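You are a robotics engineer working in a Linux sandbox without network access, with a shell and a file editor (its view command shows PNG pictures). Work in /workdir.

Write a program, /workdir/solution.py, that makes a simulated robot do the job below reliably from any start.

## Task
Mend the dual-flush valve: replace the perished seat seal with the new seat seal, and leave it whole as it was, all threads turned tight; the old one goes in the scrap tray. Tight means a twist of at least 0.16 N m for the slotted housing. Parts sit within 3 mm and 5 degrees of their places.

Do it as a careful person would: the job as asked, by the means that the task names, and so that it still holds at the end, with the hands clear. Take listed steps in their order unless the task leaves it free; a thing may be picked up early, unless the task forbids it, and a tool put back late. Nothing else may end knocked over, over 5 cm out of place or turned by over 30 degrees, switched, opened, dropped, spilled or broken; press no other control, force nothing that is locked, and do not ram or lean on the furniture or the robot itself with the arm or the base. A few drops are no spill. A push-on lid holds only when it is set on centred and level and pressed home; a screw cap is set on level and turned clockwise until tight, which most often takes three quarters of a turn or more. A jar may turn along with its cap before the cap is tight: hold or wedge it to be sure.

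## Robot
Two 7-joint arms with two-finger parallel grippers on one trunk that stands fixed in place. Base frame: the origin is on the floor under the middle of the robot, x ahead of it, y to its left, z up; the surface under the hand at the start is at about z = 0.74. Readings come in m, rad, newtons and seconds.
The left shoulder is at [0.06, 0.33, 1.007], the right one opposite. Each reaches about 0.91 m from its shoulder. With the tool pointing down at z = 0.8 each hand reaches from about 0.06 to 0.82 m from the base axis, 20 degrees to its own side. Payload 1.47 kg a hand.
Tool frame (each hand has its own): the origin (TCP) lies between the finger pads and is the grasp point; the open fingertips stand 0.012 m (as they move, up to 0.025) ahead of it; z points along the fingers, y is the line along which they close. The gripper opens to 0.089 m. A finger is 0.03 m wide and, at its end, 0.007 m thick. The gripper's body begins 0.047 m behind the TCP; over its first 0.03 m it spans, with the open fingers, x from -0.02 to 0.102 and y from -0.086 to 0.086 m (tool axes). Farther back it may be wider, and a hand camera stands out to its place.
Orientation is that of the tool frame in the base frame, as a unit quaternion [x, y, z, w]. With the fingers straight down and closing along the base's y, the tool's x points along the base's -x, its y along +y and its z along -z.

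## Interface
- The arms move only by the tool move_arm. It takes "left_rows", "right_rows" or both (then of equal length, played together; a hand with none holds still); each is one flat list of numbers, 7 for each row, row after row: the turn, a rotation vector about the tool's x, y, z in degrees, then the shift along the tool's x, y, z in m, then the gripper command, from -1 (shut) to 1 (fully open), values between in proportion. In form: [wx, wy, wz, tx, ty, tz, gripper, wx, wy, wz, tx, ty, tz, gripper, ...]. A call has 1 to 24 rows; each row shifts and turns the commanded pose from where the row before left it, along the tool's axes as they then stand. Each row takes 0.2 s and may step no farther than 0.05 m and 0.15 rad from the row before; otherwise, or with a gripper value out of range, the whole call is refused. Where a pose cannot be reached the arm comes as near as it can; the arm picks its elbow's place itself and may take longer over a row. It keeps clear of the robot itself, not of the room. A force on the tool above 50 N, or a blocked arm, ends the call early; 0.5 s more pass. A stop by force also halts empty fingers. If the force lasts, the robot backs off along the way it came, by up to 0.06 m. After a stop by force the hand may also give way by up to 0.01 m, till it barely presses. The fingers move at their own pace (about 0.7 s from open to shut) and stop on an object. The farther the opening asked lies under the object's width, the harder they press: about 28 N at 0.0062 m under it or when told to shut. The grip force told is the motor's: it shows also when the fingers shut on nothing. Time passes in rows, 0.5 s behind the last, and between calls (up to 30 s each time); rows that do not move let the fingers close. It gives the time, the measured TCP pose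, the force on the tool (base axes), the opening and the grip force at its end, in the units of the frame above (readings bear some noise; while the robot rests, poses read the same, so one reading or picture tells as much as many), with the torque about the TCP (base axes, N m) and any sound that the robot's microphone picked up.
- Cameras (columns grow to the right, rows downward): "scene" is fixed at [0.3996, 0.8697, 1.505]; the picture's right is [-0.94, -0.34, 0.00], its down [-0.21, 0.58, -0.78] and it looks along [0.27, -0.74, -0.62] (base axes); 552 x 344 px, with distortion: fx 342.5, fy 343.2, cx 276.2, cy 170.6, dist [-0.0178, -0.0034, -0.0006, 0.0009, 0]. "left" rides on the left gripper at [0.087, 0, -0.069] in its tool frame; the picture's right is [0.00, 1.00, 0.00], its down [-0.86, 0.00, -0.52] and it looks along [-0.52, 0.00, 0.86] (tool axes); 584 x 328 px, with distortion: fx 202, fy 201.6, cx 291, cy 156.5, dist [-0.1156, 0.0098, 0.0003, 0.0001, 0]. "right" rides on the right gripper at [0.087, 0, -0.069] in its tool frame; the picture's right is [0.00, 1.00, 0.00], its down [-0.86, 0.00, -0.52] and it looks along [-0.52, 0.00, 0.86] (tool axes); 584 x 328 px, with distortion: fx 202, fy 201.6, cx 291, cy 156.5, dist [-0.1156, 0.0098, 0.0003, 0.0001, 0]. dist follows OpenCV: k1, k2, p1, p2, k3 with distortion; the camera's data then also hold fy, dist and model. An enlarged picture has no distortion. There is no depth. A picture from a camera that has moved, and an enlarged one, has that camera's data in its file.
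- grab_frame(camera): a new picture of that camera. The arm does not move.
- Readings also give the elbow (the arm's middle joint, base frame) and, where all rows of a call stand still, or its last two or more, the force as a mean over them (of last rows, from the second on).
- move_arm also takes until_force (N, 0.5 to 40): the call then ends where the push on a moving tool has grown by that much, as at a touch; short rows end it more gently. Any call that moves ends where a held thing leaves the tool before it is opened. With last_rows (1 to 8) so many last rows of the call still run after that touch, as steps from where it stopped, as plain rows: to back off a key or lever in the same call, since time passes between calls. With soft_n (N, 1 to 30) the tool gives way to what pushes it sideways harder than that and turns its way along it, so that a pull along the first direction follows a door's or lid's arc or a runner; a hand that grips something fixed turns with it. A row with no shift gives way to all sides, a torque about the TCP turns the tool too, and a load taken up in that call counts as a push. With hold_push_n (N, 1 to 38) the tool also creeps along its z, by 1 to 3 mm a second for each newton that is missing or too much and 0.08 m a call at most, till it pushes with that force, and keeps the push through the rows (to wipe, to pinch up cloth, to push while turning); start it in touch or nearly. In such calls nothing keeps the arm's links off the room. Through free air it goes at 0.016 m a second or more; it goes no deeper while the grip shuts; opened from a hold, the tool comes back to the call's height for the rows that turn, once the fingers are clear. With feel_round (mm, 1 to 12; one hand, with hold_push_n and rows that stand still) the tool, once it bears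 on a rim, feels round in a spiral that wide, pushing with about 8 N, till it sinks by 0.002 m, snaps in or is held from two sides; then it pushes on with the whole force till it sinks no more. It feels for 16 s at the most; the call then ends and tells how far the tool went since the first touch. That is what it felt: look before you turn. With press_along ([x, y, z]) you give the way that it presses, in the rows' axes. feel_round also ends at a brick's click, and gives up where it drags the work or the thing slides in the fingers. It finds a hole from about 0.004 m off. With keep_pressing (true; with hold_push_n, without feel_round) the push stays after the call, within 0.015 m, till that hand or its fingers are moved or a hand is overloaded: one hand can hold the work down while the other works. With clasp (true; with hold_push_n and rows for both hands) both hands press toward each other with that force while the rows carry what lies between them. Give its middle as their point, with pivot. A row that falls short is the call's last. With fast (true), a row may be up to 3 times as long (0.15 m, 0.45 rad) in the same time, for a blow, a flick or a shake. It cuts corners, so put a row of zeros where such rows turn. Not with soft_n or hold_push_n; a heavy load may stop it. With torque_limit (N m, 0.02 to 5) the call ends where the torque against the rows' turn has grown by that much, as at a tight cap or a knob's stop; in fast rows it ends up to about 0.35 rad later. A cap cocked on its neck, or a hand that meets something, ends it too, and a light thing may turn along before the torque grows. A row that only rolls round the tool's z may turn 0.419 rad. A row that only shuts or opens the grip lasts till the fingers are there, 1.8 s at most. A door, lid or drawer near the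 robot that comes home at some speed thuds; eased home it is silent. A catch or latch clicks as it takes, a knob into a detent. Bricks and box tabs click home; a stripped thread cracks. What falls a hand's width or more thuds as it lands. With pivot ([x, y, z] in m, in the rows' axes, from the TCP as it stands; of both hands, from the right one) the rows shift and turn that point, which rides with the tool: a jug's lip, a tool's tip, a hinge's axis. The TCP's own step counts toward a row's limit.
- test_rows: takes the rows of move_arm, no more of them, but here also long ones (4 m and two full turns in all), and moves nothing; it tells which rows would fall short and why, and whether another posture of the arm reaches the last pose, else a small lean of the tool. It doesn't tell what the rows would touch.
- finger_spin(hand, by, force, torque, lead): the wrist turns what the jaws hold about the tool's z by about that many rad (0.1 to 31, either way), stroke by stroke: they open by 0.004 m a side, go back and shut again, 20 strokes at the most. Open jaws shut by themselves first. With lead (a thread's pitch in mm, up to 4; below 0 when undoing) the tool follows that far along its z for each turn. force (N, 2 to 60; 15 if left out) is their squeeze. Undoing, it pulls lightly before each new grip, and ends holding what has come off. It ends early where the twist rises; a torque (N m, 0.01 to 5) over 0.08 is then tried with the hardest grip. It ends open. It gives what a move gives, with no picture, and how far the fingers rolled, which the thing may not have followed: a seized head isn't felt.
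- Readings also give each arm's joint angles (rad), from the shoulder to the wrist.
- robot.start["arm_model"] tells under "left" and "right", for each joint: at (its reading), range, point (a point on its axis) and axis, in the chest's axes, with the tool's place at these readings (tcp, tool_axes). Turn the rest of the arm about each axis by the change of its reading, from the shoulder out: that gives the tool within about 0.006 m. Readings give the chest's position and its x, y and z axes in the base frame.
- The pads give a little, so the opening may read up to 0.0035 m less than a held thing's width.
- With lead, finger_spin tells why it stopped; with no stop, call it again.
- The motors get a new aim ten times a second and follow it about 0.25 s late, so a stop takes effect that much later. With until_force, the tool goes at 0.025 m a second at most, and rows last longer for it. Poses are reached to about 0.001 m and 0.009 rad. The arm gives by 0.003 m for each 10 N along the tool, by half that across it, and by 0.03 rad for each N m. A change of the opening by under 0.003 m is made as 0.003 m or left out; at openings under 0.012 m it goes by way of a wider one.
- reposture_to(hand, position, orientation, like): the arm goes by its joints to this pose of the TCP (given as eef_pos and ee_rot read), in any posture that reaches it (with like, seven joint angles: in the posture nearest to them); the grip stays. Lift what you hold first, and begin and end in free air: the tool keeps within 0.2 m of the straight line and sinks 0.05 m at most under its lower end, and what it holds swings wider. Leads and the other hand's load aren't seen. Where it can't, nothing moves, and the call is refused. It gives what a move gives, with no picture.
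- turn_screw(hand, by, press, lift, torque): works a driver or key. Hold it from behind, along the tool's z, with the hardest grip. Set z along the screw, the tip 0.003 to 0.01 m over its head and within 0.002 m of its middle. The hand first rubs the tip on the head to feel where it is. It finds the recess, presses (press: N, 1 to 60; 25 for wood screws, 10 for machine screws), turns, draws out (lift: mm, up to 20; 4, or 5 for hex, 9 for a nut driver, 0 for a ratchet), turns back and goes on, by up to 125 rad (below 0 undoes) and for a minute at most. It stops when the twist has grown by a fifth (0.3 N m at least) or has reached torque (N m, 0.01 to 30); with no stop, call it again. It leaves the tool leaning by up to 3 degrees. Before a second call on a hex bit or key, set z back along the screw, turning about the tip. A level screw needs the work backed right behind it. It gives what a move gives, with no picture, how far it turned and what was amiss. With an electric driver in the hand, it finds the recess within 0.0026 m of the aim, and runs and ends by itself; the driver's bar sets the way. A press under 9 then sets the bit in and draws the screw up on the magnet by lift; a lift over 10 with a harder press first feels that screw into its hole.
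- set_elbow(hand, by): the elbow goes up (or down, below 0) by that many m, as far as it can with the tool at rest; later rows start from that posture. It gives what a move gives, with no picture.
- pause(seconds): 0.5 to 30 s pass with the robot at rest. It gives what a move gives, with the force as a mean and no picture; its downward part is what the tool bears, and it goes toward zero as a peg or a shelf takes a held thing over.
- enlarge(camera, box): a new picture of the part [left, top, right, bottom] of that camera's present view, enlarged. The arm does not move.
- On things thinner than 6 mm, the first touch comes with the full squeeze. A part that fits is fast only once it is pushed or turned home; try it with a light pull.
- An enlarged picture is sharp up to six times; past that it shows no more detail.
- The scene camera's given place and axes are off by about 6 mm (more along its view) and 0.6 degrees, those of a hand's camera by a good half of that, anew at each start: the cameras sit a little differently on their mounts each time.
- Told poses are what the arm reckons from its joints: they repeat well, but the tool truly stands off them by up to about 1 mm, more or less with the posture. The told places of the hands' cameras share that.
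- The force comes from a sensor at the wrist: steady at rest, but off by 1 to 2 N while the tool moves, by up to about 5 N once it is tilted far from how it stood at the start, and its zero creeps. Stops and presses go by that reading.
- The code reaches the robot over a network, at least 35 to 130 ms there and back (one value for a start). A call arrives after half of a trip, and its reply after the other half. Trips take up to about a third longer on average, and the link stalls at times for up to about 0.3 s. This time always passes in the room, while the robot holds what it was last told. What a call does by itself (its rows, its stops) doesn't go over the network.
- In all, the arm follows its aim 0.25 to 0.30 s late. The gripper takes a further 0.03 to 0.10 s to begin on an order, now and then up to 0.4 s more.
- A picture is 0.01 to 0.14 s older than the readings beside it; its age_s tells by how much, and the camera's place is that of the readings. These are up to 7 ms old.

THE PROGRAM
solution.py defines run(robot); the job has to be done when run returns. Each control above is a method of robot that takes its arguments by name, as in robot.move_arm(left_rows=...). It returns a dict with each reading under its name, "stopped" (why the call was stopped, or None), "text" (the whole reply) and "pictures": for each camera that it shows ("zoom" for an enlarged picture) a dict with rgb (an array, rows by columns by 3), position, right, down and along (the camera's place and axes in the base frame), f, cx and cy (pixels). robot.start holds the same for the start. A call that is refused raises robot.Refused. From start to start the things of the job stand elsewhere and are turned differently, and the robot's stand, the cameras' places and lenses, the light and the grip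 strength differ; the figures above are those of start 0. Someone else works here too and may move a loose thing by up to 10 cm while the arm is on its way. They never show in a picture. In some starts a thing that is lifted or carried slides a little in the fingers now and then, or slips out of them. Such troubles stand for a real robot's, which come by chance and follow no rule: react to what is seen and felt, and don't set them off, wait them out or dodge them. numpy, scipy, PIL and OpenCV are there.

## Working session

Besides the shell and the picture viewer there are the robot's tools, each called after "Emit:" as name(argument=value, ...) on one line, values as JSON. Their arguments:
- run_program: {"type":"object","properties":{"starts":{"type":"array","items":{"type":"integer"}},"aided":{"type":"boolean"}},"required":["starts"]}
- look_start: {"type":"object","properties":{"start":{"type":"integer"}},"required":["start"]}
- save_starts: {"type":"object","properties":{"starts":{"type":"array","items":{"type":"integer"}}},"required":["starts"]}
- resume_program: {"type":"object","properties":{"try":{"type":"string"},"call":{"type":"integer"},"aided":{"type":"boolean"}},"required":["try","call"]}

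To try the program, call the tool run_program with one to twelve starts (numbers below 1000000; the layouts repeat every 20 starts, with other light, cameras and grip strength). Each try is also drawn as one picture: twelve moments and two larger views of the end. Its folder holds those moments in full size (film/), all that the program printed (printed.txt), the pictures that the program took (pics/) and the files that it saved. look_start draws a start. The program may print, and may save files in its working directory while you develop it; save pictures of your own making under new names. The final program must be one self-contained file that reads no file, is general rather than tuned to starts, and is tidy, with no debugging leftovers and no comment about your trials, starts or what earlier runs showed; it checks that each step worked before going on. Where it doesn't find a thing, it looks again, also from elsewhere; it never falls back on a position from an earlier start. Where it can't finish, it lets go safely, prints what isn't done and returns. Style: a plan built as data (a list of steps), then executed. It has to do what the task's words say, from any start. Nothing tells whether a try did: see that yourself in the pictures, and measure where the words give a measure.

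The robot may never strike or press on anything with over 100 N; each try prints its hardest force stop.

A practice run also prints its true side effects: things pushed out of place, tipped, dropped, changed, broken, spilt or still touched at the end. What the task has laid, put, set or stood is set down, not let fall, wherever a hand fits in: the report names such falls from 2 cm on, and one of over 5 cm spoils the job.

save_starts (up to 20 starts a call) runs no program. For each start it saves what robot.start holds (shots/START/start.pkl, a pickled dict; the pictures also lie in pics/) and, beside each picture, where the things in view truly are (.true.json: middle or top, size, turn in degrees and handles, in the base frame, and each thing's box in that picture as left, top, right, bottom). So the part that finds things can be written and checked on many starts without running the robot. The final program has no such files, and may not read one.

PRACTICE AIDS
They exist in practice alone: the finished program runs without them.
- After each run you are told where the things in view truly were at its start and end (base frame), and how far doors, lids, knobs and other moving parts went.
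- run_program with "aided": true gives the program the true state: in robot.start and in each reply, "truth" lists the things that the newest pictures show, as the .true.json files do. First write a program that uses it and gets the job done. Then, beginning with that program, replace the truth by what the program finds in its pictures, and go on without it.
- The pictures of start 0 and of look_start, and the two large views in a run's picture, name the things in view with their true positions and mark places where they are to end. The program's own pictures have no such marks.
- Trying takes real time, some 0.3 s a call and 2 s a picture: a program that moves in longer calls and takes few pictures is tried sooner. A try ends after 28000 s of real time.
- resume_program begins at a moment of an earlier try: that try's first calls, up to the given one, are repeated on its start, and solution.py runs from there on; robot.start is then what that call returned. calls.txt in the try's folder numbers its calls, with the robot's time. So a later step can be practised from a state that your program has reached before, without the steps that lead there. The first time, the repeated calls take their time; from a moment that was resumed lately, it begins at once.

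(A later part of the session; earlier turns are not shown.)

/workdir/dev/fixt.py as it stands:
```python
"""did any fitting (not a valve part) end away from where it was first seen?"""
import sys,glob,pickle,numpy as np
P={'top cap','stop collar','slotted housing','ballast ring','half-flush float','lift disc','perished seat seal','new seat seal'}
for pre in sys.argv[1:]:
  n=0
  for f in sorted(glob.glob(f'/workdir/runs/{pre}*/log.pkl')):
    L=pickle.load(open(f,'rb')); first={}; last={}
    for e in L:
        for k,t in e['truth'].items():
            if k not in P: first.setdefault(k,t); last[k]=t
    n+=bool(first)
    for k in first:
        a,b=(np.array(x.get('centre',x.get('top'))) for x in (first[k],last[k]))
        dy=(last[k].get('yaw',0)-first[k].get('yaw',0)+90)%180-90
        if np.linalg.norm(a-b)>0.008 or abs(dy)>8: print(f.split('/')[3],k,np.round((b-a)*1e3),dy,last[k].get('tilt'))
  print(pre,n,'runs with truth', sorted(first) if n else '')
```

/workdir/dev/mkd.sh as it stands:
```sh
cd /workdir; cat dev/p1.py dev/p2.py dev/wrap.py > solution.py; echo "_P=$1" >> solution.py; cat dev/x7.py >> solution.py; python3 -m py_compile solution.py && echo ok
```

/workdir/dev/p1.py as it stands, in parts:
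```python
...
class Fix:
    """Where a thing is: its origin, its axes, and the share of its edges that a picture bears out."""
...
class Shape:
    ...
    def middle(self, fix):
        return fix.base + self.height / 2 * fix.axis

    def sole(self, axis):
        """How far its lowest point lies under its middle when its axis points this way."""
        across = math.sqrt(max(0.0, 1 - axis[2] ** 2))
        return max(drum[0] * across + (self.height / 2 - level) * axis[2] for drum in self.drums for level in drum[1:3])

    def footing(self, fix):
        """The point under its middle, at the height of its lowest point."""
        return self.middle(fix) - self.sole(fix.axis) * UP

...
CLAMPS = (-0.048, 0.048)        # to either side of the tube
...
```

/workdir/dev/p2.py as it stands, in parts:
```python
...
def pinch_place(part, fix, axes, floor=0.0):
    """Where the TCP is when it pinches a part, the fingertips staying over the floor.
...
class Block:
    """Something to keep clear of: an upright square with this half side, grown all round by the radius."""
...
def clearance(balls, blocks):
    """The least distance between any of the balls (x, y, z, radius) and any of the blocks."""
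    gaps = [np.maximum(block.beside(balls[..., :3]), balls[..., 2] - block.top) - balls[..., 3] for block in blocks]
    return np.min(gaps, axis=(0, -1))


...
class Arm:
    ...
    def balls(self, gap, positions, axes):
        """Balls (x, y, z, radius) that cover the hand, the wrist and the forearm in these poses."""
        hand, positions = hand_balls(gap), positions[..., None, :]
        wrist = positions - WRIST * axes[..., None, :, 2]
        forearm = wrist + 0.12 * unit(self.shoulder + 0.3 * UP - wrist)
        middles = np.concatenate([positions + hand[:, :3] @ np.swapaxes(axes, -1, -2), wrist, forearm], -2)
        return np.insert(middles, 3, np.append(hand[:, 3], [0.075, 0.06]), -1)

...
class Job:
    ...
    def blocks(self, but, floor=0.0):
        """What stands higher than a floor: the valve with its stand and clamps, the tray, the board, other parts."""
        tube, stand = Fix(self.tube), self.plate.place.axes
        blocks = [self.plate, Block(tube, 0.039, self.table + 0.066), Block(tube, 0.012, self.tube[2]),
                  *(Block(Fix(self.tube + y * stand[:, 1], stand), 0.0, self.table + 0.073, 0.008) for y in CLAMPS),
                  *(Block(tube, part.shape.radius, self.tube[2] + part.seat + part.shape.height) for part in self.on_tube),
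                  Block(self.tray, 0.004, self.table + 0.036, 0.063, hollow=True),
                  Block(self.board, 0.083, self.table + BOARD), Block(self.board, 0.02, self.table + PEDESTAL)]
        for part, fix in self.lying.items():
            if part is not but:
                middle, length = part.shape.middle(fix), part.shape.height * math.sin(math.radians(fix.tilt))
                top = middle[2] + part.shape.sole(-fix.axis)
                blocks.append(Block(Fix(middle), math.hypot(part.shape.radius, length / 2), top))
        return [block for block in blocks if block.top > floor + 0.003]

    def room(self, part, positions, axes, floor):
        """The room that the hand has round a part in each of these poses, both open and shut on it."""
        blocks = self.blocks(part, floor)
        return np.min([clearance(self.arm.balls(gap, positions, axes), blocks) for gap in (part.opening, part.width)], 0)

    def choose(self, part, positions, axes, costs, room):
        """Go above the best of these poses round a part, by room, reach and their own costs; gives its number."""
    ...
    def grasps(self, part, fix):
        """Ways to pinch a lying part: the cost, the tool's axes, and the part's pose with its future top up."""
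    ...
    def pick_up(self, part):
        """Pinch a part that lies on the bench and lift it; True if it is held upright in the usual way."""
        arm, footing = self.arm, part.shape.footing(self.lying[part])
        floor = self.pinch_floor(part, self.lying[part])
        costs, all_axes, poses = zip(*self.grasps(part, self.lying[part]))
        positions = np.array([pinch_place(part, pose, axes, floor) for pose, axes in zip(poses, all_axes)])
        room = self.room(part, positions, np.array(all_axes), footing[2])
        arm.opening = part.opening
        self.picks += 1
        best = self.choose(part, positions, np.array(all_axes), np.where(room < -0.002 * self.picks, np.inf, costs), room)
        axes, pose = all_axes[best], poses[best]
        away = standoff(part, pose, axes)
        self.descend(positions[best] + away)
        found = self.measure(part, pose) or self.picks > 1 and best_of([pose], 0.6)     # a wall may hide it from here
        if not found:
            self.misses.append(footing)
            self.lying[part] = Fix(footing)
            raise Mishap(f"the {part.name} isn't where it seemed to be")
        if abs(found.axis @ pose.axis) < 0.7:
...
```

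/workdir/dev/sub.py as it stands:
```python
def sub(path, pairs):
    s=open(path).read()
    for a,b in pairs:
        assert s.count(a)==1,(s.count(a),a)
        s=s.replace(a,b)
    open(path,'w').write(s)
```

```bash
cd /workdir; cat > /tmp/e.py <<'EOF'
import sys; sys.path.insert(0,'dev')
from sub import sub
sub('dev/p2.py',[
("""        blocks = [self.plate, Block(tube, 0.039, self.table + 0.066), Block(tube, 0.012, self.tube[2]),
                  *(Block(Fix(self.tube + y * stand[:, 1], stand), 0.0, self.table + 0.073, 0.008) for y in CLAMPS),
                  *(Block(tube, part.shape.radius, self.tube[2] + part.seat + part.shape.height) for part in self.on_tube),
""","""        top = self.tube[2]
        blocks = [self.plate, Block(tube, 0.039, self.table + 0.066), Block(tube, 0.012, top),
                  *(Block(Fix(self.tube + y * stand[:, 1], stand), 0.0, self.table + 0.073, 0.008) for y in CLAMPS),
                  *(Block(tube, part.shape.radius, top + part.seat + part.shape.height) for part in self.on_tube),
"""),
("""                top = middle[2] + part.shape.sole(-fix.axis)
                blocks.append(Block(Fix(middle), math.hypot(part.shape.radius, length / 2), top))
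""","""                radius = math.hypot(part.shape.radius, length / 2)
                blocks.append(Block(Fix(middle), radius, middle[2] + part.shape.sole(-fix.axis)))
"""),
("""        blocks = self.blocks(part, floor)
        return np.min([clearance(self.arm.balls(gap, positions, axes), blocks) for gap in (part.opening, part.width)], 0)
""","""        blocks, gaps = self.blocks(part, floor), (part.opening, part.width)
        return np.min([clearance(self.arm.balls(gap, positions, axes), blocks) for gap in gaps], 0)
"""),
("""        costs, all_axes, poses = zip(*self.grasps(part, self.lying[part]))
        positions = np.array([pinch_place(part, pose, axes, floor) for pose, axes in zip(poses, all_axes)])
        room = self.room(part, positions, np.array(all_axes), footing[2])
""","""        costs, all_axes, poses = map(np.array, zip(*self.grasps(part, self.lying[part])))
        positions = np.array([pinch_place(part, pose, axes, floor) for pose, axes in zip(poses, all_axes)])
        room = self.room(part, positions, all_axes, footing[2])
"""),
("""        best = self.choose(part, positions, np.array(all_axes), np.where(room < -0.002 * self.picks, np.inf, costs), room)
""","""        best = self.choose(part, positions, all_axes, np.where(room < -0.002 * self.picks, np.inf, costs), room)
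"""),
])
EOF
python3 /tmp/e.py; awk 'length>120{print FILENAME": "FNR": "length}' dev/p1.py dev/p2.py; cat dev/mk.sh; cat dev/mkd.sh; cat dev/wrap.py; python3 - <<'EOF'
import numpy as np
from dataclasses import dataclass
@dataclass
class F:
    a: np.ndarray
x=np.array((F(np.zeros(3)),F(np.ones(3))))
print(x.shape,x.dtype)
EOF
cp dev/p1.py dev/p1_v8.py; cp dev/p2.py dev/p2_v8.py; sh dev/mk.sh; python3 -c "import solution"; python3 -m pyflakes solution.py 2>&1 | head
```

```text
cd /workdir; cat dev/p1.py dev/p2.py > dev/main.py; if [ "$1" = final ]; then cp dev/main.py solution.py; else cat dev/main.py dev/wrap.py > solution.py; fi; python3 -m py_compile solution.py && echo ok
cd /workdir; cat dev/p1.py dev/p2.py dev/wrap.py > solution.py; echo "_P=$1" >> solution.py; cat dev/x7.py >> solution.py; python3 -m py_compile solution.py && echo ok


# ---- development wrapper
import pickle, traceback, time as _time
_LOG=[]; _CALLS=[]; _T={}; _S=dict(t=0,job=None,step='')
def _mm(v): return np.round(np.asarray(v)*1e3,1).tolist()
class _Spy:
    def __init__(s,r): s.r=r; s.start=r.start; s.Refused=r.Refused; s.note(r.start)
    def note(s,rep):
        _S['seen']={t['name'] for t in rep.get('truth',[])}
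        for t in rep.get('truth',[]): _T[t['name']]=t
    def __getattr__(s,n):
        f=getattr(s.r,n)
        def g(**k):
            rep=f(**k)
            if rep.get('pictures'): s.note(rep)
            if 't' in rep: _S['t']=rep['t']
            ex=[l for l in rep['text'].split('\n') if not l.startswith(('t:','left_','right_','chest','left joints','right joints','stopped in')) and 'stops so far' not in l] if n in('move_arm','reposture_to') else []
            if n=='reposture_to' or (n=='test_rows' and 'every row is in reach' not in rep['text']): ex=[n,rep['text'][:150] if n=='test_rows' else '']
            if rep.get('stopped') and 'as was asked' not in rep['stopped']: ex.append(rep['stopped'][:200])
            if ex: print(f"   ! t={_S['t']}",ex)
            _CALLS.append((n,_S['step'],{a:b for a,b in k.items() if 'rows' not in a},{a:b for a,b in rep.items() if a not in('pictures','truth')}))
            for c,p in (rep.get('pictures') or {}).items():
                j=_S['job']; a=j.arm
                if len(_LOG)>450: continue
                _LOG.append(dict(step=_S['step'],t=_S['t'],pic=p,truth={t['name']:t for t in rep.get('truth',[])},pose=(a.position,a.axes),mount=a.mount,gap=a.gap,call=len(_CALLS),tag=traceback.extract_stack()[-3].name))
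            return rep
        return g
def _true(part):
    t=_T.get(part.name)
    if t is None or 'centre' not in t: return None,None
    return np.array(t['centre'])-part.shape.height/2*UP,t
def _rep(tag,job,part,fix):
    B,t=_true(part); F=level_axes(job.arm.axes)
    if fix is None: print(f"  {tag} {part.name[:9]} t={_S['t']} NONE true={t and (t['centre'],t['tilt'])} seen={part.name in _S['seen']}"); return
    if _LOG: _LOG[-1].setdefault('fix',[]).append((part.name,fix.base,fix.axes,fix.quality))
    print(f"  {tag} {part.name[:9]} t={_S['t']} q={fix.quality:.2f} tilt={fix.tilt:.1f}"+(f" err={_mm(F.T@(part.shape.middle(fix)-t['centre']))} T={t['tilt']} yaw={t['yaw']}"+('' if fix.on_end else f" ax={math.degrees(math.atan2(fix.axis[1],fix.axis[0])):.0f}") if B is not None else f" at={_mm(fix.base)}"))
def _hook(name,after):
    f=getattr(Job,name)
    def g(job,*a,**k):
        r=f(job,*a,**k); after(job,r,*a); return r
    setattr(Job,name,g)
_hook('measure',lambda j,r,p,*a:_rep('near',j,p,r))
_hook('measure_on_tube',lambda j,r,p,*a:(_rep('seat',j,p,r),r and print('     level',_mm(r.base[2]-j.tube[2]-p.seat))))
_hook('examine',lambda j,r,p,*a:_rep('exam',j,p,r))
_hook('spot_part',lambda j,r,v,p,*a,**k:_rep('spot',j,p,r))
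def _g(j,r):
    a=j.arm; F=level_axes(a.axes); h=j.held_fix(); h.quality=j.hold.quality; _rep('hand',j,j.held,r and h)
    print('     slide',_mm(F.T@(a.position-pinch_place(j.held,h,a.axes))*-1),'gap',a.gap,'gf',a.read('gripper_force'))
_hook('gauge',_g)
_hook('spot_tray',lambda j,r,*a:print('  tray',r is not None and 'scrap' in _T and (_mm((r.base-_T['scrap']['top'])[:2]),round((math.degrees(math.atan2(r.axes[1,0],r.axes[0,0]))-_T['scrap']['yaw']+45)%90-45))))
_hook('spot_plate',lambda j,r,*a:print('  plate',round(math.degrees(math.atan2(r.place.axes[1,0],r.place.axes[0,0])))))
_hook('lies_in_tray',lambda j,r,p:_rep('intray',j,p,j.lying[p] if r else None))
def _ch(j,r,part,P,A,costs,rooms):
    a=j.arm; ax=A[r]; out=a.towards(P[r]); side=ax[:,1]
    room=rooms[r]
    print('  choose',a.side,'lay' if j.held else 'pick','at',np.round(P[r][:2]-j.tube[:2],2),'d',round(float(apart(P[r],a.shoulder)),2),'lean',round(math.degrees(math.atan2(-ax[2,0],-ax[2,2]))),'swing',round(a.outward*math.degrees(math.atan2(-side@out,np.cross(out,side)[2]))),'room',_mm(room),'of',_mm(rooms.max()),'cost',round(float(costs[r]),3),'spent',len(j.spent))
_hook('choose',_ch)
_hook('coax',lambda j,r,p:print('  COAX',r,'t',_S['t']))
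_hook('close_on',lambda j,r,*a:(not j.held_fix().tilt<16) and print('  closed gap',j.arm.gap,j.arm.read('joint angles').round(2).tolist()))
_hook('slide_down',lambda j,r,seat,*a:print('  down',_mm(j.held_fix().base[2]-seat),j.arm.read('contact_force'),'stops',sum(1 for c in _CALLS[-25:] if c[1]==_S['step'] and c[3].get('stopped'))))
_hook('straddle',lambda j,r:print('  palm',_mm(r-j.tube[2]),j.arm.read('joint angles').round(2).tolist()))
_hook('find_mouth',lambda j,r,*a:print('  entry stops',sum(1 for c in _CALLS[-15:] if c[1]==_S['step'] and c[2].get('until_force')==5 and c[3].get('stopped')),j.arm.side,j.arm is j.main))
_fit=fit
def fit(view,shape,guess,*a,**k):
    r=_fit(view,shape,guess,*a,**k)
    if (shape is TUBE or shape is TUBE_MOUTH) and 'repair stand' in _T:
        j=_S['job']; F=level_axes(j.arm.axes); print('  mouth' if shape is TUBE_MOUTH else '  tubeseen',f'g={guess.quality:.2f} q={r.quality:.2f}','shift',_mm(F.T@(r.base-j.tube)),'err',_mm(F.T@(r.base-[*_T['repair stand']['centre'][:2],0.979])))
    return r
_un=Job.unstraddle
def _u(j): print('  unstraddle wound',round(j.wound,1),'T',j.arm.read('ft_torque'),'grips',sum(1 for c in _CALLS if c[1]==_S['step'] and 'torque_limit' in c[2])); _un(j)
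Job.unstraddle=_u
_rg=Job.regain
def _r(j):
    part=j.held; a=j.arm
    if part:
        at=j.held_fix().base; j.robot.grab_frame(camera='scene'); j.robot.pause(seconds=2); j.robot.grab_frame(camera='scene'); t=_T.get(part.name)
        print('  LOSS',part.name,'t',_S['t'],'hand at',np.round(at-at_height(j.tube,j.table),3),'now',t and (np.round(np.array(t['centre'])-at_height(j.tube,j.table),3),t['tilt']),part.name in _S['seen'])
    _rg(j)
Job.regain=_r
_STATES=[]; _PARTS={p.name:p for p in (CAP,COLLAR,HOUSING,RING,FLOAT,DISC,OLD_SEAL,NEW_SEAL)}
def _enc(v,job):
    if isinstance(v,Part): return ('@part',v.name)
    if isinstance(v,Arm): return ('@arm',v.side)
    if isinstance(v,Block): return ('@block',_enc(v.place,job),v.radius,v.top,v.half,v.hollow)
    if isinstance(v,Fix): return ('@fix',v.base,v.axes,v.quality)
    if isinstance(v,View): return ('@view',v.picture,v.eye,v.axes)
    if isinstance(v,dict): return ('@dict',[(_enc(a,job),_enc(b,job)) for a,b in v.items()])
    if isinstance(v,(set,list)): return ('@'+type(v).__name__,[_enc(a,job) for a in v])
    return v
def _dec(v,arms):
    if not(isinstance(v,tuple) and v and isinstance(v[0],str) and v[0][0]=='@'): return v
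    k=v[0][1:]
    if k=='part': return _PARTS[v[1]]
    if k=='arm': return arms[v[1]]
    if k=='block': return Block(_dec(v[1],arms),*v[2:])
    if k=='fix': return Fix(*v[1:])
    if k=='view': return View(*v[1:])
    if k=='dict': return {_dec(a,arms):_dec(b,arms) for a,b in v[1]}
    return dict(set=set,list=list)[k](_dec(a,arms) for a in v[1])
def _save(job,title):
    _STATES.append(dict(title=title,call=len(_CALLS),job={k:_enc(v,job) for k,v in job.__dict__.items() if k!='robot'},arms={a.side:{k:v for k,v in a.__dict__.items() if k not in('robot','reading')} for a in job.arms}))
if '_RESUME' in globals():
    import base64,zlib
    _R=pickle.loads(zlib.decompress(base64.b64decode(_RESUME))); PLAN=PLAN[[s[0] for s in PLAN].index(_R['title']):]
    def _init(job,robot):
        arms={}
        for s,d in _R['arms'].items(): a=arms[s]=Arm.__new__(Arm); a.__dict__.update(d,robot=robot,reading=_R['reading'])
        job.__dict__.update(globals().get('_EXTRA',{})); job.__dict__.update({k:_dec(v,arms) for k,v in _R['job'].items()},robot=robot)
    Job.__init__=_init
_attempt=attempt
def attempt(job,title,action,*parts):
    _save(job,title); _STATES[-1]['reading']={k:v for k,v in job.arm.reading.items() if k not in('pictures','truth')}
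    _S['job']=job; _S['step']=title; print(f"# {title} t={_S['t']} call={len(_CALLS)}")
    r=_attempt(job,title,action,*parts)
    if action.__name__=='survey' and r and 'top cap' in _T: print('  tube err',_mm(level_axes(job.arm.axes).T@(job.tube-[*_T['top cap']['centre'][:2],0.979])),job.arm.side)
    return r
_run=run
def run(robot):
    import io,contextlib
    spy=_Spy(robot); buf=io.StringIO()
    try:
        with contextlib.redirect_stdout(buf):
            try: _run(spy)
            except Exception: print(traceback.format_exc())
    finally:
        open('dev.txt','w').write(buf.getvalue()); pickle.dump(_LOG,open('log.pkl','wb')); pickle.dump(_CALLS,open('calls.pkl','wb')); pickle.dump(_STATES,open('states.pkl','wb'))
        L=buf.getvalue().split('\n'); print('\n'.join([l[:170] for l in L if l.startswith(('Trouble','Not done','The valve')) or 'Error' in l][-8:]))
(2,) object
ok
python3.13: No module named pyflakes
```

```bash
cd /workdir; cat dev/x7.py; sh dev/mkd.sh 0.25; df -h . | tail -1
```

```text
# ---- deliberate drops
_RNG=np.random.default_rng(); _DONE=set(); _P=globals().get('_P',1.0)
_arr=Job.arrive
def _drop(job,position,axes):
    arm=job.arm
    if job.held and _S['step'] not in _DONE:
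        _DONE.add(_S['step'])
        if _RNG.random()<_P:
            job.rise(); goal=job.above(position); f=_RNG.uniform(0.3,0.7)
            rows=arm.rows([(goal,axes)],FAST); n=max(1,int(f*len(rows)))
            if arm.reaches((goal,axes)):
                arm.play(rows[:n]); mode=_RNG.integers(3)
                if mode==2 and job.held is not HOUSING and _RNG.random()<0.6:
                    ax=arm.axes@spin([0,math.radians(_RNG.uniform(30,80)),0])
                    if ax[2,0]<arm.axes[2,0]: ax=arm.axes@(arm.axes.T@ax).T
                    if arm.reaches((arm.position+0.05*UP,ax)): arm.move((arm.position+0.05*UP,ax))
                    rows=[[0]*6]*(n+3)
                arm.opening=job.held.opening
                try: arm.play(rows[n:n+3] if mode else [[0]*6]*3)
                except Mishap: pass
                print('  DROP mode',mode)
                raise Mishap('dropped on purpose')
    return _arr(job,position,axes)
Job.arrive=_drop
ok
/dev/vda        252G   22G   60G  27% /
```

Emit:
run_program(starts=[142,143,144,145,146,147,148,149,150,151,152,153], aided=true)

```text
start 142: the program ran to its end; ended at 676 s after 577 calls; force stops 0; side effects: dv cap on the floor; picture: runs/055_start142/film.png
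truly, at the start (base frame, m): new seat seal middle [0.599, 0.245, 0.76], turned -64.0 degrees; stop collar middle [0.61, -0.04, 0.934], turned -90.0 degrees; slotted housing middle [0.61, -0.04, 0.865], turned -90.0 degrees; top cap middle [0.61, -0.04, 0.974], turned -90.0 degrees; scrap top [0.649, -0.351, 0.744], turned -115.0 degrees
truly, at the end (base frame, m): new seat seal middle [0.599, 0.245, 0.76], turned -64.0 degrees; lift disc middle [0.61, -0.04, 0.837], turned -90.0 degrees; stop collar middle [0.61, -0.04, 0.934], turned -90.0 degrees; slotted housing middle [0.61, -0.04, 0.865], turned -90.0 degrees; perished seat seal middle [0.61, -0.04, 0.825], turned -90.0 degrees; scrap top [0.649, -0.351, 0.744], turned -115.0 degrees
Trouble while trying to take off the top cap: the fingers missed the top cap
Trouble while trying to take off the top cap: the top cap isn't where it seemed to be
Trouble while trying to take off the top cap: the top cap isn't where it seemed to be
Trouble while trying to take off the top cap: the top cap isn't where it seemed to be
Trouble while trying to take off the top cap: the top cap isn't where it seemed to be
Trouble while trying to take off the top cap: the top cap isn't where it seemed to be
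Trouble while trying to take off the top cap: the top cap isn't where it seemed to be
Not done: take off the top cap; take off the stop collar; unscrew the housing; take off the housing; take off the ballast ring; take off the float; take off the lift disc

start 143: the program ran to its end; ended at 1010 s after 675 calls; force stops 0; side effects: none; picture: runs/055_start143/film.png
truly, at the start (base frame, m): new seat seal middle [0.608, 0.276, 0.76], turned -63.0 degrees; stop collar middle [0.61, -0.04, 0.934], turned -90.0 degrees; slotted housing middle [0.61, -0.04, 0.865], turned -90.0 degrees; top cap middle [0.61, -0.04, 0.974], turned -90.0 degrees; perished seat seal middle [0.61, -0.04, 0.825], turned -90.0 degrees; scrap top [0.659, -0.313, 0.744], turned -70.0 degrees
truly, at the end (base frame, m): new seat seal middle [0.61, -0.039, 0.825], turned -92.0 degrees; stop collar middle [0.611, -0.039, 0.934], turned -90.0 degrees; slotted housing middle [0.61, -0.04, 0.865], turned -92.0 degrees; top cap middle [0.61, -0.04, 0.974], turned -120.0 degrees; perished seat seal middle [0.653, -0.317, 0.748], turned -117.0 degrees; scrap top [0.659, -0.313, 0.744], turned -70.0 degrees
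Trouble while trying to take off the housing: dropped on purpose
Trouble while trying to fit the lift disc: dropped on purpose
Trouble while trying to press on the top cap: dropped on purpose
Trouble while trying to press on the top cap: the fingers missed the top cap
The valve is mended.

start 144: the program ran to its end; ended at 981 s after 700 calls; force stops 0; side effects: none; picture: runs/055_start144/film.png
truly, at the start (base frame, m): new seat seal middle [0.676, 0.093, 0.76], turned -84.0 degrees; stop collar middle [0.66, -0.19, 0.934], turned -90.0 degrees; slotted housing middle [0.66, -0.19, 0.865], turned -90.0 degrees; top cap middle [0.66, -0.19, 0.974], turned -90.0 degrees; scrap top [0.68, -0.416, 0.744], turned -89.0 degrees
truly, at the end (base frame, m): new seat seal middle [0.66, -0.19, 0.825], turned 165.0 degrees; stop collar middle [0.661, -0.19, 0.934], turned -90.0 degrees; slotted housing middle [0.66, -0.19, 0.865], turned -68.0 degrees; top cap middle [0.66, -0.19, 0.974], turned -89.0 degrees; perished seat seal middle [0.671, -0.417, 0.748], turned -102.0 degrees; scrap top [0.681, -0.416, 0.744], turned -89.0 degrees
Trouble while trying to lay the perished seal in the scrap tray: dropped on purpose
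Trouble while trying to fit the new seal: dropped on purpose
Trouble while trying to fit the new seal: the hand can't get at the place of the new seat seal
Trouble while trying to fit the lift disc: the lift disc isn't where it seemed to be
Trouble while trying to fit the float: dropped on purpose
The valve is mended.

start 145: the program ran to its end; ended at 1725 s after 1266 calls; force stops 0; side effects: none; picture: runs/055_start145/film.png
truly, at the start (base frame, m): new seat seal middle [0.623, 0.428, 0.76], turned -80.0 degrees; stop collar middle [0.61, 0.16, 0.934], turned -90.0 degrees; slotted housing middle [0.61, 0.16, 0.865], turned -90.0 degrees; top cap middle [0.61, 0.16, 0.974], turned -90.0 degrees; scrap top [0.593, -0.108, 0.744], turned -75.0 degrees
truly, at the end (base frame, m): new seat seal middle [0.611, 0.161, 0.825], turned -54.0 degrees; lift disc middle [0.565, -0.134, 0.752], turned 73.0 degrees; half-flush float middle [0.289, -0.3, 0.76], turned -142.0 degrees; ballast ring middle [0.33, -0.18, 0.746], turned -135.0 degrees; stop collar middle [0.389, -0.08, 0.749], turned -178.0 degrees; slotted housing middle [0.451, 0.58, 0.8], turned -132.0 degrees; top cap middle [0.45, 0.041, 0.751], turned -149.0 degrees; perished seat seal middle [0.582, -0.097, 0.748], turned -123.0 degrees; scrap top [0.585, -0.103, 0.744], turned -78.0 degrees
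Trouble while trying to fit the lift disc: dropped on purpose
Trouble while trying to fit the lift disc: the lift disc isn't where it seemed to be
Trouble while trying to fit the lift disc: the lift disc isn't where it seemed to be
Trouble while trying to fit the lift disc: the lift disc isn't where it seemed to be
Trouble while trying to fit the lift disc: the lift disc isn't where it seemed to be
Trouble while trying to fit the lift disc: the lift disc isn't where it seemed to be
Trouble while trying to fit the lift disc: the lift disc isn't where it seemed to be
Not done: fit the lift disc; fit the float; fit the ballast ring; fit the housing; screw the housing tight; fit the stop collar; press on the top cap

start 146: the program ran to its end; ended at 1757 s after 1195 calls; force stops 0; side effects: none; picture: runs/055_start146/film.png
truly, at the start (base frame, m): new seat seal middle [0.654, -0.03, 0.76], turned -91.0 degrees; stop collar middle [0.61, -0.34, 0.934], turned -90.0 degrees; slotted housing middle [0.61, -0.34, 0.865], turned -90.0 degrees; top cap middle [0.61, -0.34, 0.974], turned -90.0 degrees; perished seat seal middle [0.61, -0.34, 0.825], turned -90.0 degrees; scrap top [0.592, -0.584, 0.744], turned -75.0 degrees
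truly, at the end (base frame, m): new seat seal middle [0.61, -0.34, 0.825], turned 167.0 degrees; stop collar middle [0.61, -0.341, 0.934], turned -3.0 degrees; slotted housing middle [0.61, -0.34, 0.865], turned -104.0 degrees; top cap middle [0.61, -0.34, 0.974], turned -26.0 degrees; perished seat seal middle [0.586, -0.581, 0.748], turned -109.0 degrees; scrap top [0.593, -0.585, 0.744], turned -75.0 degrees
Trouble while trying to fit the stop collar: the stop collar isn't where it seemed to be
Trouble while trying to fit the stop collar: the stop collar isn't where it seemed to be
Trouble while trying to fit the stop collar: the stop collar isn't where it seemed to be
Trouble while trying to fit the stop collar: the stop collar isn't where it seemed to be
Trouble while trying to fit the stop collar: the stop collar doesn't lie as it seemed to
Trouble while trying to fit the stop collar: the stop collar isn't where it seemed to be
Trouble while trying to press on the top cap: dropped on purpose
The valve is mended.

start 147: the program ran to its end; ended at 1108 s after 769 calls; force stops 0; side effects: none; picture: runs/055_start147/film.png
truly, at the start (base frame, m): new seat seal middle [0.642, 0.372, 0.76], turned -82.0 degrees; stop collar middle [0.61, 0.06, 0.934], turned -90.0 degrees; slotted housing middle [0.61, 0.06, 0.865], turned -90.0 degrees; top cap middle [0.61, 0.06, 0.974], turned -90.0 degrees; perished seat seal middle [0.61, 0.06, 0.825], turned -90.0 degrees; scrap top [0.657, -0.233, 0.744], turned -59.0 degrees
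truly, at the end (base frame, m): new seat seal middle [0.611, 0.06, 0.825], turned -112.0 degrees; lift disc middle [0.61, 0.06, 0.837], turned -87.0 degrees; half-flush float middle [0.61, 0.06, 0.865], turned -155.0 degrees; ballast ring middle [0.609, 0.06, 0.891], turned -90.0 degrees; stop collar middle [0.61, 0.059, 0.934], turned -89.0 degrees; slotted housing middle [0.61, 0.06, 0.865], turned 76.0 degrees; top cap middle [0.61, 0.06, 0.974], turned -106.0 degrees; perished seat seal middle [0.652, -0.244, 0.748], turned -115.0 degrees; scrap top [0.66, -0.241, 0.744], turned -60.0 degrees
Trouble while trying to take off the housing: dropped on purpose
Trouble while trying to take off the housing: the hand can't get at the place of the slotted housing
Trouble while trying to take off the housing: the hand can't get at the place of the slotted housing
Trouble while trying to take off the housing: something is in the hand's way
Trouble while trying to take off the lift disc: stopped in row 7 (left hand): the held thing left the tool; the commanded pose is now the measured one
Trouble while trying to fit the float: dropped on purpose
Trouble while trying to press on the top cap: the top cap isn't where it seemed to be
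The valve is mended.

start 148: the program ran to its end; ended at 1043 s after 856 calls; force stops 0; side effects: dv float on the floor; picture: runs/055_start148/film.png
truly, at the start (base frame, m): new seat seal middle [0.659, 0.198, 0.76], turned -94.0 degrees; stop collar middle [0.66, -0.09, 0.934], turned -90.0 degrees; slotted housing middle [0.66, -0.09, 0.865], turned -90.0 degrees; top cap middle [0.66, -0.09, 0.974], turned -90.0 degrees; scrap top [0.647, -0.344, 0.744], turned -64.0 degrees
truly, at the end (base frame, m): new seat seal middle [0.66, -0.089, 0.825], turned -117.0 degrees; lift disc middle [0.661, -0.09, 0.837], turned -91.0 degrees; ballast ring middle [0.5, -0.189, 0.746], turned -94.0 degrees; stop collar middle [0.53, 0.111, 0.749], turned 59.0 degrees; slotted housing middle [0.34, 0.211, 0.8], turned -35.0 degrees; top cap middle [0.479, -0.089, 0.751], turned -64.0 degrees; perished seat seal middle [0.641, -0.347, 0.748], turned -110.0 degrees; scrap top [0.647, -0.343, 0.744], turned -64.0 degrees
Trouble while trying to fit the float: the half-flush float is nowhere to be seen
Trouble while trying to fit the float: the half-flush float is nowhere to be seen
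Trouble while trying to fit the float: the half-flush float is nowhere to be seen
Trouble while trying to fit the float: the half-flush float is nowhere to be seen
Trouble while trying to fit the float: the half-flush float is nowhere to be seen
Trouble while trying to fit the float: the half-flush float is nowhere to be seen
Trouble while trying to fit the float: the half-flush float is nowhere to be seen
Not done: fit the float; fit the ballast ring; fit the housing; screw the housing tight; fit the stop collar; press on the top cap

start 149: the program ran to its end; ended at 941 s after 629 calls; force stops 0; side effects: none; picture: runs/055_start149/film.png
truly, at the start (base frame, m): new seat seal middle [0.634, 0.261, 0.76], turned -99.0 degrees; stop collar middle [0.61, -0.04, 0.934], turned -90.0 degrees; slotted housing middle [0.61, -0.04, 0.865], turned -90.0 degrees; top cap middle [0.61, -0.04, 0.974], turned -90.0 degrees; scrap top [0.617, -0.266, 0.744], turned -74.0 degrees
truly, at the end (base frame, m): new seat seal middle [0.61, -0.04, 0.825], turned -34.0 degrees; stop collar middle [0.61, -0.039, 0.934], turned -62.0 degrees; slotted housing middle [0.61, -0.04, 0.865], turned -117.0 degrees; top cap middle [0.61, -0.04, 0.974], turned -79.0 degrees; perished seat seal middle [0.607, -0.271, 0.748], turned -112.0 degrees; scrap top [0.617, -0.266, 0.744], turned -74.0 degrees
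Trouble while trying to take off the top cap: dropped on purpose
Trouble while trying to fit the new seal: dropped on purpose
Trouble while trying to fit the new seal: the fingers missed the new seat seal
Trouble while trying to fit the housing: dropped on purpose
The valve is mended.

start 150: the program ran to its end; ended at 877 s after 586 calls; force stops 0; side effects: none; picture: runs/055_start150/film.png
truly, at the start (base frame, m): new seat seal middle [0.651, 0.123, 0.76], turned -93.0 degrees; stop collar middle [0.66, -0.19, 0.934], turned -90.0 degrees; slotted housing middle [0.66, -0.19, 0.865], turned -90.0 degrees; top cap middle [0.66, -0.19, 0.974], turned -90.0 degrees; scrap top [0.672, -0.462, 0.744], turned -83.0 degrees
truly, at the end (base frame, m): new seat seal middle [0.66, -0.189, 0.825], turned -117.0 degrees; stop collar middle [0.66, -0.189, 0.934], turned -100.0 degrees; slotted housing middle [0.66, -0.19, 0.865], turned -5.0 degrees; top cap middle [0.66, -0.19, 0.974], turned -81.0 degrees; perished seat seal middle [0.662, -0.464, 0.748], turned -114.0 degrees; scrap top [0.673, -0.462, 0.744], turned -83.0 degrees
Trouble while trying to take off the top cap: dropped on purpose
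Trouble while trying to take off the stop collar: dropped on purpose
Trouble while trying to fit the housing: dropped on purpose
The valve is mended.

start 151: the program ran to its end; ended at 1236 s after 825 calls; force stops 0; side effects: none; picture: runs/055_start151/film.png
truly, at the start (base frame, m): new seat seal middle [0.625, 0.311, 0.76], turned -71.0 degrees; stop collar middle [0.61, 0.06, 0.934], turned -90.0 degrees; slotted housing middle [0.61, 0.06, 0.865], turned -90.0 degrees; top cap middle [0.61, 0.06, 0.974], turned -90.0 degrees; scrap top [0.628, -0.193, 0.744], turned -88.0 degrees
truly, at the end (base frame, m): new seat seal middle [0.61, 0.06, 0.825], turned -100.0 degrees; lift disc middle [0.611, 0.061, 0.837], turned -70.0 degrees; stop collar middle [0.611, 0.06, 0.934], turned -144.0 degrees; slotted housing middle [0.61, 0.06, 0.865], turned 45.0 degrees; top cap middle [0.61, 0.06, 0.974], turned -90.0 degrees; perished seat seal middle [0.622, -0.225, 0.748], turned -108.0 degrees; scrap top [0.633, -0.223, 0.744], turned -87.0 degrees
Trouble while trying to take off the lift disc: dropped on purpose
Trouble while trying to fit the new seal: the new seat seal has left the fingers
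Trouble while getting clear: dropped on purpose
Trouble while trying to fit the lift disc: the lift disc isn't where it seemed to be
Trouble while trying to fit the lift disc: dropped on purpose
Trouble while trying to fit the housing: a pose was out of reach
Trouble while trying to fit the housing: dropped on purpose
The valve is mended.

start 152: the program ran to its end; ended at 993 s after 628 calls; force stops 0; side effects: none; picture: runs/055_start152/film.png
truly, at the start (base frame, m): new seat seal middle [0.623, 0.573, 0.76], turned -108.0 degrees; stop collar middle [0.61, 0.26, 0.934], turned -90.0 degrees; slotted housing middle [0.61, 0.26, 0.865], turned -90.0 degrees; top cap middle [0.61, 0.26, 0.974], turned -90.0 degrees; scrap top [0.673, 0.004, 0.744], turned -80.0 degrees
truly, at the end (base frame, m): lift disc middle [0.61, 0.261, 0.837], turned -28.0 degrees; half-flush float middle [0.61, 0.26, 0.865], turned -91.0 degrees; ballast ring middle [0.609, 0.26, 0.891], turned -91.0 degrees; stop collar middle [0.61, 0.261, 0.934], turned -91.0 degrees; slotted housing middle [0.61, 0.26, 0.865], turned -68.0 degrees; top cap middle [0.61, 0.26, 0.974], turned -93.0 degrees; perished seat seal middle [0.668, 0.006, 0.748], turned -120.0 degrees; scrap top [0.674, 0.003, 0.744], turned -80.0 degrees
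Trouble while trying to take off the top cap: dropped on purpose
Trouble while trying to take off the lift disc: dropped on purpose
Trouble while trying to fit the lift disc: dropped on purpose
Trouble while trying to fit the lift disc: the fingers missed the lift disc
The valve is mended.

start 153: the program ran to its end; ended at 753 s after 493 calls; force stops 0; side effects: none; picture: runs/055_start153/film.png
truly, at the start (base frame, m): new seat seal middle [0.723, 0.448, 0.76], turned -121.0 degrees; stop collar middle [0.71, 0.16, 0.934], turned -90.0 degrees; slotted housing middle [0.71, 0.16, 0.865], turned -90.0 degrees; top cap middle [0.71, 0.16, 0.974], turned -90.0 degrees; scrap top [0.703, -0.156, 0.744], turned -112.0 degrees
truly, at the end (base frame, m): new seat seal middle [0.71, 0.16, 0.825], turned -146.0 degrees; lift disc middle [0.711, 0.161, 0.837], turned -90.0 degrees; stop collar middle [0.71, 0.16, 0.934], turned -91.0 degrees; slotted housing middle [0.71, 0.16, 0.865], turned -73.0 degrees; top cap middle [0.71, 0.16, 0.974], turned -89.0 degrees; perished seat seal middle [0.694, -0.158, 0.748], turned -100.0 degrees; scrap top [0.703, -0.155, 0.744], turned -112.0 degrees
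Trouble while trying to fit the float: dropped on purpose
The valve is mended.
```

```bash
cd /workdir; python3 dev/fixt.py 055 2>&1 | tail -14; awk '/# take off the top cap/,/# take off the stop/' runs/055_start142/dev.txt | cut -c1-200 | head -60
```

```text
055_start145 scrap [-8.  5.  0.] -3.0 None
055_start145 scrap tray [-8.  5.  0.] -3.0 0
055_start147 scrap [ 3. -8.  0.] -1.0 None
055_start147 scrap tray [ 3. -8.  0.] -1.0 0
055_start151 scrap [  5. -30.   0.] 1.0 None
055_start151 scrap tray [  5. -30.   0.] 1.0 0
055 12 runs with truth ['dual-flush valve leaflet', 'new seal board', 'repair stand', 'scrap', 'scrap tray', 'work t-shirt']
# take off the top cap t=17.8 call=21
   ! t=28.7 ['heard: pop']
  hand top cap t=29.7 q=0.76 tilt=0.6 err=[0.2, 0.4, 0.2] T=0 yaw=-90.0
     slide [0.0, 0.0, -0.8] gap 0.0304 gf 28.0
   ! t=32.1 ['test_rows', 'right hand would fall short: row 1 (row 1: the arm is stretched; short by 0.007 m and 0.122 rad; no clear posture reaches the last pose from here; it ']
   ! t=33.7 ['heard: thud']
  DROP mode 2
Trouble while trying to take off the top cap: dropped on purpose
  LOSS top cap t 36.4 hand at [-0.036 -0.     0.276] now (array([-0.788, -0.369, -0.725]), 90) True
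Trouble while trying to take off the top cap: the fingers missed the top cap
  mouth g=0.88 q=0.85 shift [-0.3, 0.4, 0.0] err [0.5, 1.3, 0.7]
  spot top cap t=56.6 NONE true=([-0.155, -0.44, 0.016], 90) seen=True
  spot top cap t=58.2 q=0.66 tilt=90.0 err=[959.3, 794.7, 740.2] T=90 yaw=125.0 ax=140
  exam top cap t=61.6 q=0.31 tilt=90.0 err=[1258.9, 50.5, 741.4] T=90 yaw=125.0 ax=91
  spot top cap t=61.6 NONE true=([-0.155, -0.44, 0.016], 90) seen=True
  spot top cap t=67.2 q=0.62 tilt=90.0 err=[948.9, 892.9, 740.2] T=90 yaw=125.0 ax=120
  exam top cap t=70.7 q=0.29 tilt=90.0 err=[1302.6, 95.7, 740.4] T=90 yaw=125.0 ax=9
  spot top cap t=70.7 NONE true=([-0.155, -0.44, 0.016], 90) seen=True
  spot top cap t=75.9 NONE true=([-0.155, -0.44, 0.016], 90) seen=True
  spot top cap t=78.4 NONE true=([-0.155, -0.44, 0.016], 90) seen=True
  spot top cap t=82.2 q=0.55 tilt=90.0 err=[1328.3, 283.4, 740.2] T=90 yaw=125.0 ax=80
  exam top cap t=84.9 q=0.05 tilt=90.0 err=[1339.3, 62.3, 737.4] T=90 yaw=125.0 ax=37
  spot top cap t=84.9 NONE true=([-0.155, -0.44, 0.016], 90) seen=True
  spot top cap t=88.4 NONE true=([-0.155, -0.44, 0.016], 90) seen=True
  spot top cap t=90.7 NONE true=([-0.155, -0.44, 0.016], 90) seen=True
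  spot top cap t=96.2 NONE true=([-0.155, -0.44, 0.016], 90) seen=True
  spot top cap t=98.8 NONE true=([-0.155, -0.44, 0.016], 90) seen=True
  spot top cap t=108.3 NONE true=([-0.155, -0.44, 0.016], 90) seen=False
  spot top cap t=111.4 NONE true=([-0.155, -0.44, 0.016], 90) seen=False
  spot top cap t=115.1 NONE true=([-0.155, -0.44, 0.016], 90) seen=False
  spot top cap t=118.5 NONE true=([-0.155, -0.44, 0.016], 90) seen=False
  spot top cap t=121.6 NONE true=([-0.155, -0.44, 0.016], 90) seen=False
  spot top cap t=124.3 NONE true=([-0.155, -0.44, 0.016], 90) seen=False
  spot top cap t=129.0 NONE true=([-0.155, -0.44, 0.016], 90) seen=False
  spot top cap t=134.3 q=0.52 tilt=90.0 err=[1138.9, 564.0, 740.2] T=90 yaw=125.0 ax=20
  exam top cap t=136.6 q=0.40 tilt=90.0 err=[1259.5, -5.5, 739.8] T=90 yaw=125.0 ax=-82
  spot top cap t=136.6 NONE true=([-0.155, -0.44, 0.016], 90) seen=False
  spot top cap t=141.2 NONE true=([-0.155, -0.44, 0.016], 90) seen=False
  choose left pick at [-0.27  0.75] d 0.47 lean 22 swing 44 room 289.8 of 451.4 cost 0.05 spent 2
  near top cap t=150.7 NONE true=([-0.155, -0.44, 0.016], 90) seen=False
Trouble while trying to take off the top cap: the top cap isn't where it seemed to be
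  mouth g=0.86 q=0.81 shift [0.0, 0.4, 0.0] err [0.9, 1.2, 0.7]
  spot top cap t=172.7 q=0.85 tilt=90.0 err=[1257.3, 42.7, 740.2] T=90 yaw=125.0 ax=-60
  exam top cap t=175.8 q=0.42 tilt=90.0 err=[1159.5, 497.8, 740.5] T=90 yaw=125.0 ax=-66
  spot top cap t=175.8 q=0.63 tilt=90.0 err=[1146.2, 463.8, 740.2] T=90 yaw=125.0 ax=-80
  exam top cap t=180.8 q=0.27 tilt=90.0 err=[1185.4, -356.1, 740.7] T=90 yaw=125.0 ax=-141
  spot top cap t=180.8 q=0.62 tilt=90.0 err=[1180.9, -462.8, 740.2] T=90 yaw=125.0 ax=0
  exam top cap t=183.9 q=0.25 tilt=90.0 err=[1254.8, 201.6, 740.4] T=90 yaw=125.0 ax=-120
  spot top cap t=187.2 q=0.53 tilt=90.0 err=[1226.2, 409.3, 740.2] T=90 yaw=125.0 ax=160
  exam top cap t=190.4 q=0.43 tilt=90.0 err=[1278.6, -194.7, 740.0] T=90 yaw=125.0 ax=-21
  spot top cap t=190.4 NONE true=([-0.155, -0.44, 0.016], 90) seen=False
  spot top cap t=193.9 NONE true=([-0.155, -0.44, 0.016], 90) seen=False
  spot top cap t=197.8 NONE true=([-0.155, -0.44, 0.016], 90) seen=False
  spot top cap t=201.1 NONE true=([-0.155, -0.44, 0.016], 90) seen=False
  spot top cap t=205.7 NONE true=([-0.155, -0.44, 0.016], 90) seen=False
  spot top cap t=208.8 NONE true=([-0.155, -0.44, 0.016], 90) seen=False
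  spot top cap t=211.0 NONE true=([-0.155, -0.44, 0.016], 90) seen=False
  spot top cap t=214.7 NONE true=([-0.155, -0.44, 0.016], 90) seen=False
  spot top cap t=216.9 NONE true=([-0.155, -0.44, 0.016], 90) seen=False
  spot top cap t=226.7 NONE true=([-0.155, -0.44, 0.016], 90) seen=False
```

```bash
cd /workdir; awk '/# fit the stop collar/,/# press on/' runs/055_start146/dev.txt | cut -c1-200 | head -90
```

```text
# fit the stop collar t=874.2 call=540
  spot stop coll t=878.2 q=1.00 tilt=0.0 err=[0.3, 0.5, 1.1] T=0 yaw=-57.0
  exam stop coll t=878.2 q=0.95 tilt=0.0 err=[0.6, 0.6, 0.4] T=0 yaw=-57.0
  choose right pick at [-0.17  0.26] d 0.46 lean 42 swing 16 room 58.0 of 73.4 cost 0.0 spent 1
  near stop coll t=888.5 q=1.00 tilt=0.0 err=[1.3, 0.2, 0.6] T=0 yaw=-57.0
  hand stop coll t=896.0 q=0.95 tilt=0.5 err=[1.1, 0.1, 0.0] T=0 yaw=-57.0
     slide [-0.1, 0.1, -0.4] gap 0.0377 gf 27.5
   ! t=900.6 ['heard: thud']
  DROP mode 1
Trouble while trying to fit the stop collar: dropped on purpose
  LOSS stop collar t 903.4 hand at [-0.039  0.065  0.277] now (array([0.082, 0.101, 0.008]), 0) True
  mouth g=0.74 q=0.80 shift [-0.8, 1.2, -0.0] err [0.2, 0.6, 1.1]
  spot stop coll t=910.3 q=1.00 tilt=0.0 err=[1.6, -0.3, 1.1] T=0 yaw=37.0
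  exam stop coll t=910.3 q=0.91 tilt=0.0 err=[0.6, -0.6, 0.5] T=0 yaw=37.0
  choose right pick at [0.08 0.1 ] d 0.64 lean 0 swing 120 room 11.6 of 11.6 cost 0.05 spent 1
  near stop coll t=922.0 q=0.99 tilt=0.0 err=[1.1, 0.5, 0.6] T=0 yaw=37.0
  choose right lay at [-0.16  0.26] d 0.46 lean 0 swing 16 room 45.4 of 233.5 cost 0.032 spent 1
  spot stop coll t=956.0 q=0.92 tilt=0.0 err=[6.9, 1.3, -9.9] T=48 yaw=142.0
  exam stop coll t=956.0 q=0.98 tilt=43.8 err=[3.9, 0.7, -5.1] T=48 yaw=142.0 ax=161
  choose right pick at [-0.17  0.26] d 0.46 lean 0 swing 52 room 59.5 of 80.4 cost 0.05 spent 1
  near stop coll t=965.0 q=0.98 tilt=47.0 err=[2.0, 0.8, -0.2] T=48 yaw=142.0 ax=159
  closed gap 0.0377 [0.21, 0.3, 0.37, 2.28, -0.2, 0.59, -2.09]
  choose right lay at [-0.15  0.25] d 0.47 lean -47 swing 57 room 27.3 of 295.7 cost 0.032 spent 1
  spot stop coll t=997.6 q=0.95 tilt=0.0 err=[3.5, 1.8, -9.9] T=48 yaw=126.0
  exam stop coll t=997.6 NONE true=([0.449, -0.086, 0.76], 48) seen=True
  spot stop coll t=997.6 NONE true=([0.449, -0.086, 0.76], 48) seen=True
  spot stop coll t=1000.0 NONE true=([0.449, -0.086, 0.76], 48) seen=True
  spot stop coll t=1002.3 NONE true=([0.449, -0.086, 0.76], 48) seen=True
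  spot stop coll t=1006.0 NONE true=([0.449, -0.086, 0.76], 48) seen=True
  spot stop coll t=1008.7 NONE true=([0.449, -0.086, 0.76], 48) seen=True
  spot stop coll t=1011.5 NONE true=([0.449, -0.086, 0.76], 48) seen=True
  spot stop coll t=1015.5 NONE true=([0.449, -0.086, 0.76], 48) seen=True
  spot stop coll t=1017.8 NONE true=([0.449, -0.086, 0.76], 48) seen=True
  spot stop coll t=1023.0 NONE true=([0.449, -0.086, 0.76], 48) seen=True
  spot stop coll t=1026.0 NONE true=([0.449, -0.086, 0.76], 48) seen=True
  spot stop coll t=1036.3 NONE true=([0.449, -0.086, 0.76], 48) seen=True
  spot stop coll t=1038.7 NONE true=([0.449, -0.086, 0.76], 48) seen=True
  spot stop coll t=1041.2 NONE true=([0.449, -0.086, 0.76], 48) seen=True
  spot stop coll t=1044.1 NONE true=([0.449, -0.086, 0.76], 48) seen=True
  spot stop coll t=1047.7 NONE true=([0.449, -0.086, 0.76], 48) seen=True
  spot stop coll t=1050.6 NONE true=([0.449, -0.086, 0.76], 48) seen=True
  spot stop coll t=1053.7 NONE true=([0.449, -0.086, 0.76], 48) seen=True
  spot stop coll t=1057.4 NONE true=([0.449, -0.086, 0.76], 48) seen=True
  spot stop coll t=1060.5 NONE true=([0.449, -0.086, 0.76], 48) seen=True
  choose right pick at [-0.16  0.26] d 0.46 lean 42 swing 16 room 56.1 of 72.3 cost 0.0 spent 1
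  near stop coll t=1074.9 NONE true=([0.449, -0.086, 0.76], 48) seen=True
Trouble while trying to fit the stop collar: the stop collar isn't where it seemed to be
  mouth g=0.75 q=0.83 shift [-0.8, 0.5, -0.0] err [0.3, -0.1, 1.1]
  spot stop coll t=1087.1 q=0.87 tilt=0.0 err=[6.2, 1.8, -9.9] T=48 yaw=126.0
  exam stop coll t=1087.1 NONE true=([0.449, -0.086, 0.76], 48) seen=True
  spot stop coll t=1087.1 NONE true=([0.449, -0.086, 0.76], 48) seen=True
  spot stop coll t=1089.7 NONE true=([0.449, -0.086, 0.76], 48) seen=True
  spot stop coll t=1091.8 NONE true=([0.449, -0.086, 0.76], 48) seen=True
  spot stop coll t=1094.7 NONE true=([0.449, -0.086, 0.76], 48) seen=True
  spot stop coll t=1098.2 NONE true=([0.449, -0.086, 0.76], 48) seen=True
  spot stop coll t=1101.6 NONE true=([0.449, -0.086, 0.76], 48) seen=True
  spot stop coll t=1106.5 NONE true=([0.449, -0.086, 0.76], 48) seen=True
  spot stop coll t=1108.8 NONE true=([0.449, -0.086, 0.76], 48) seen=True
  spot stop coll t=1114.7 NONE true=([0.449, -0.086, 0.76], 48) seen=True
  spot stop coll t=1117.8 NONE true=([0.449, -0.086, 0.76], 48) seen=True
  spot stop coll t=1126.4 NONE true=([0.449, -0.086, 0.76], 48) seen=True
  spot stop coll t=1129.2 NONE true=([0.449, -0.086, 0.76], 48) seen=True
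  spot stop coll t=1131.9 NONE true=([0.449, -0.086, 0.76], 48) seen=True
  spot stop coll t=1134.0 NONE true=([0.449, -0.086, 0.76], 48) seen=True
  spot stop coll t=1137.5 NONE true=([0.449, -0.086, 0.76], 48) seen=True
  spot stop coll t=1140.2 NONE true=([0.449, -0.086, 0.76], 48) seen=True
  spot stop coll t=1143.4 NONE true=([0.449, -0.086, 0.76], 48) seen=True
  spot stop coll t=1147.0 NONE true=([0.449, -0.086, 0.76], 48) seen=True
  spot stop coll t=1149.4 NONE true=([0.449, -0.086, 0.76], 48) seen=True
  COAX False t 1153.2
  choose right pick at [-0.16  0.26] d 0.46 lean 42 swing 36 room 56.7 of 69.7 cost 0.0 spent 2
  near stop coll t=1162.8 NONE true=([0.449, -0.086, 0.76], 48) seen=True
Trouble while trying to fit the stop collar: the stop collar isn't where it seemed to be
  mouth g=0.77 q=0.84 shift [-0.3, 1.0, -0.0] err [0.7, 0.4, 1.1]
  spot stop coll t=1175.5 q=0.88 tilt=0.0 err=[5.6, 1.5, -9.9] T=48 yaw=126.0
  exam stop coll t=1175.5 q=0.99 tilt=43.3 err=[3.8, 1.1, -4.2] T=48 yaw=126.0 ax=179
  COAX False t 1175.5
  choose right pick at [-0.16  0.26] d 0.46 lean 0 swing 34 room 53.4 of 66.6 cost 0.05 spent 3
  near stop coll t=1185.1 q=0.98 tilt=47.4 err=[1.9, 0.2, -0.4] T=48 yaw=126.0 ax=176
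  closed gap 0.0379 [0.49, 0.27, 0.08, 2.29, -0.03, 0.58, -2.53]
  choose right lay at [-0.15  0.25] d 0.47 lean -47 swing 57 room 27.3 of 295.4 cost 0.032 spent 1
  spot stop coll t=1218.4 q=0.94 tilt=0.0 err=[3.1, 1.3, -9.9] T=46 yaw=107.0
  exam stop coll t=1218.4 q=0.53 tilt=23.0 err=[1.6, 4.8, -4.9] T=46 yaw=107.0 ax=-114
  choose right pick at [-0.17  0.26] d 0.45 lean 42 swing 12 room 57.1 of 64.5 cost 0.058 spent 1
  near stop coll t=1227.7 NONE true=([0.452, -0.085, 0.76], 46) seen=True
Trouble while trying to fit the stop collar: the stop collar isn't where it seemed to be
  mouth g=0.77 q=0.87 shift [0.2, 1.2, -0.0] err [1.2, 0.6, 1.1]
  spot stop coll t=1239.6 q=0.96 tilt=0.0 err=[7.3, 0.3, -9.9] T=46 yaw=107.0
  exam stop coll t=1239.6 q=0.97 tilt=41.4 err=[4.1, -0.5, -4.1] T=46 yaw=107.0 ax=179
  COAX False t 1239.6
```

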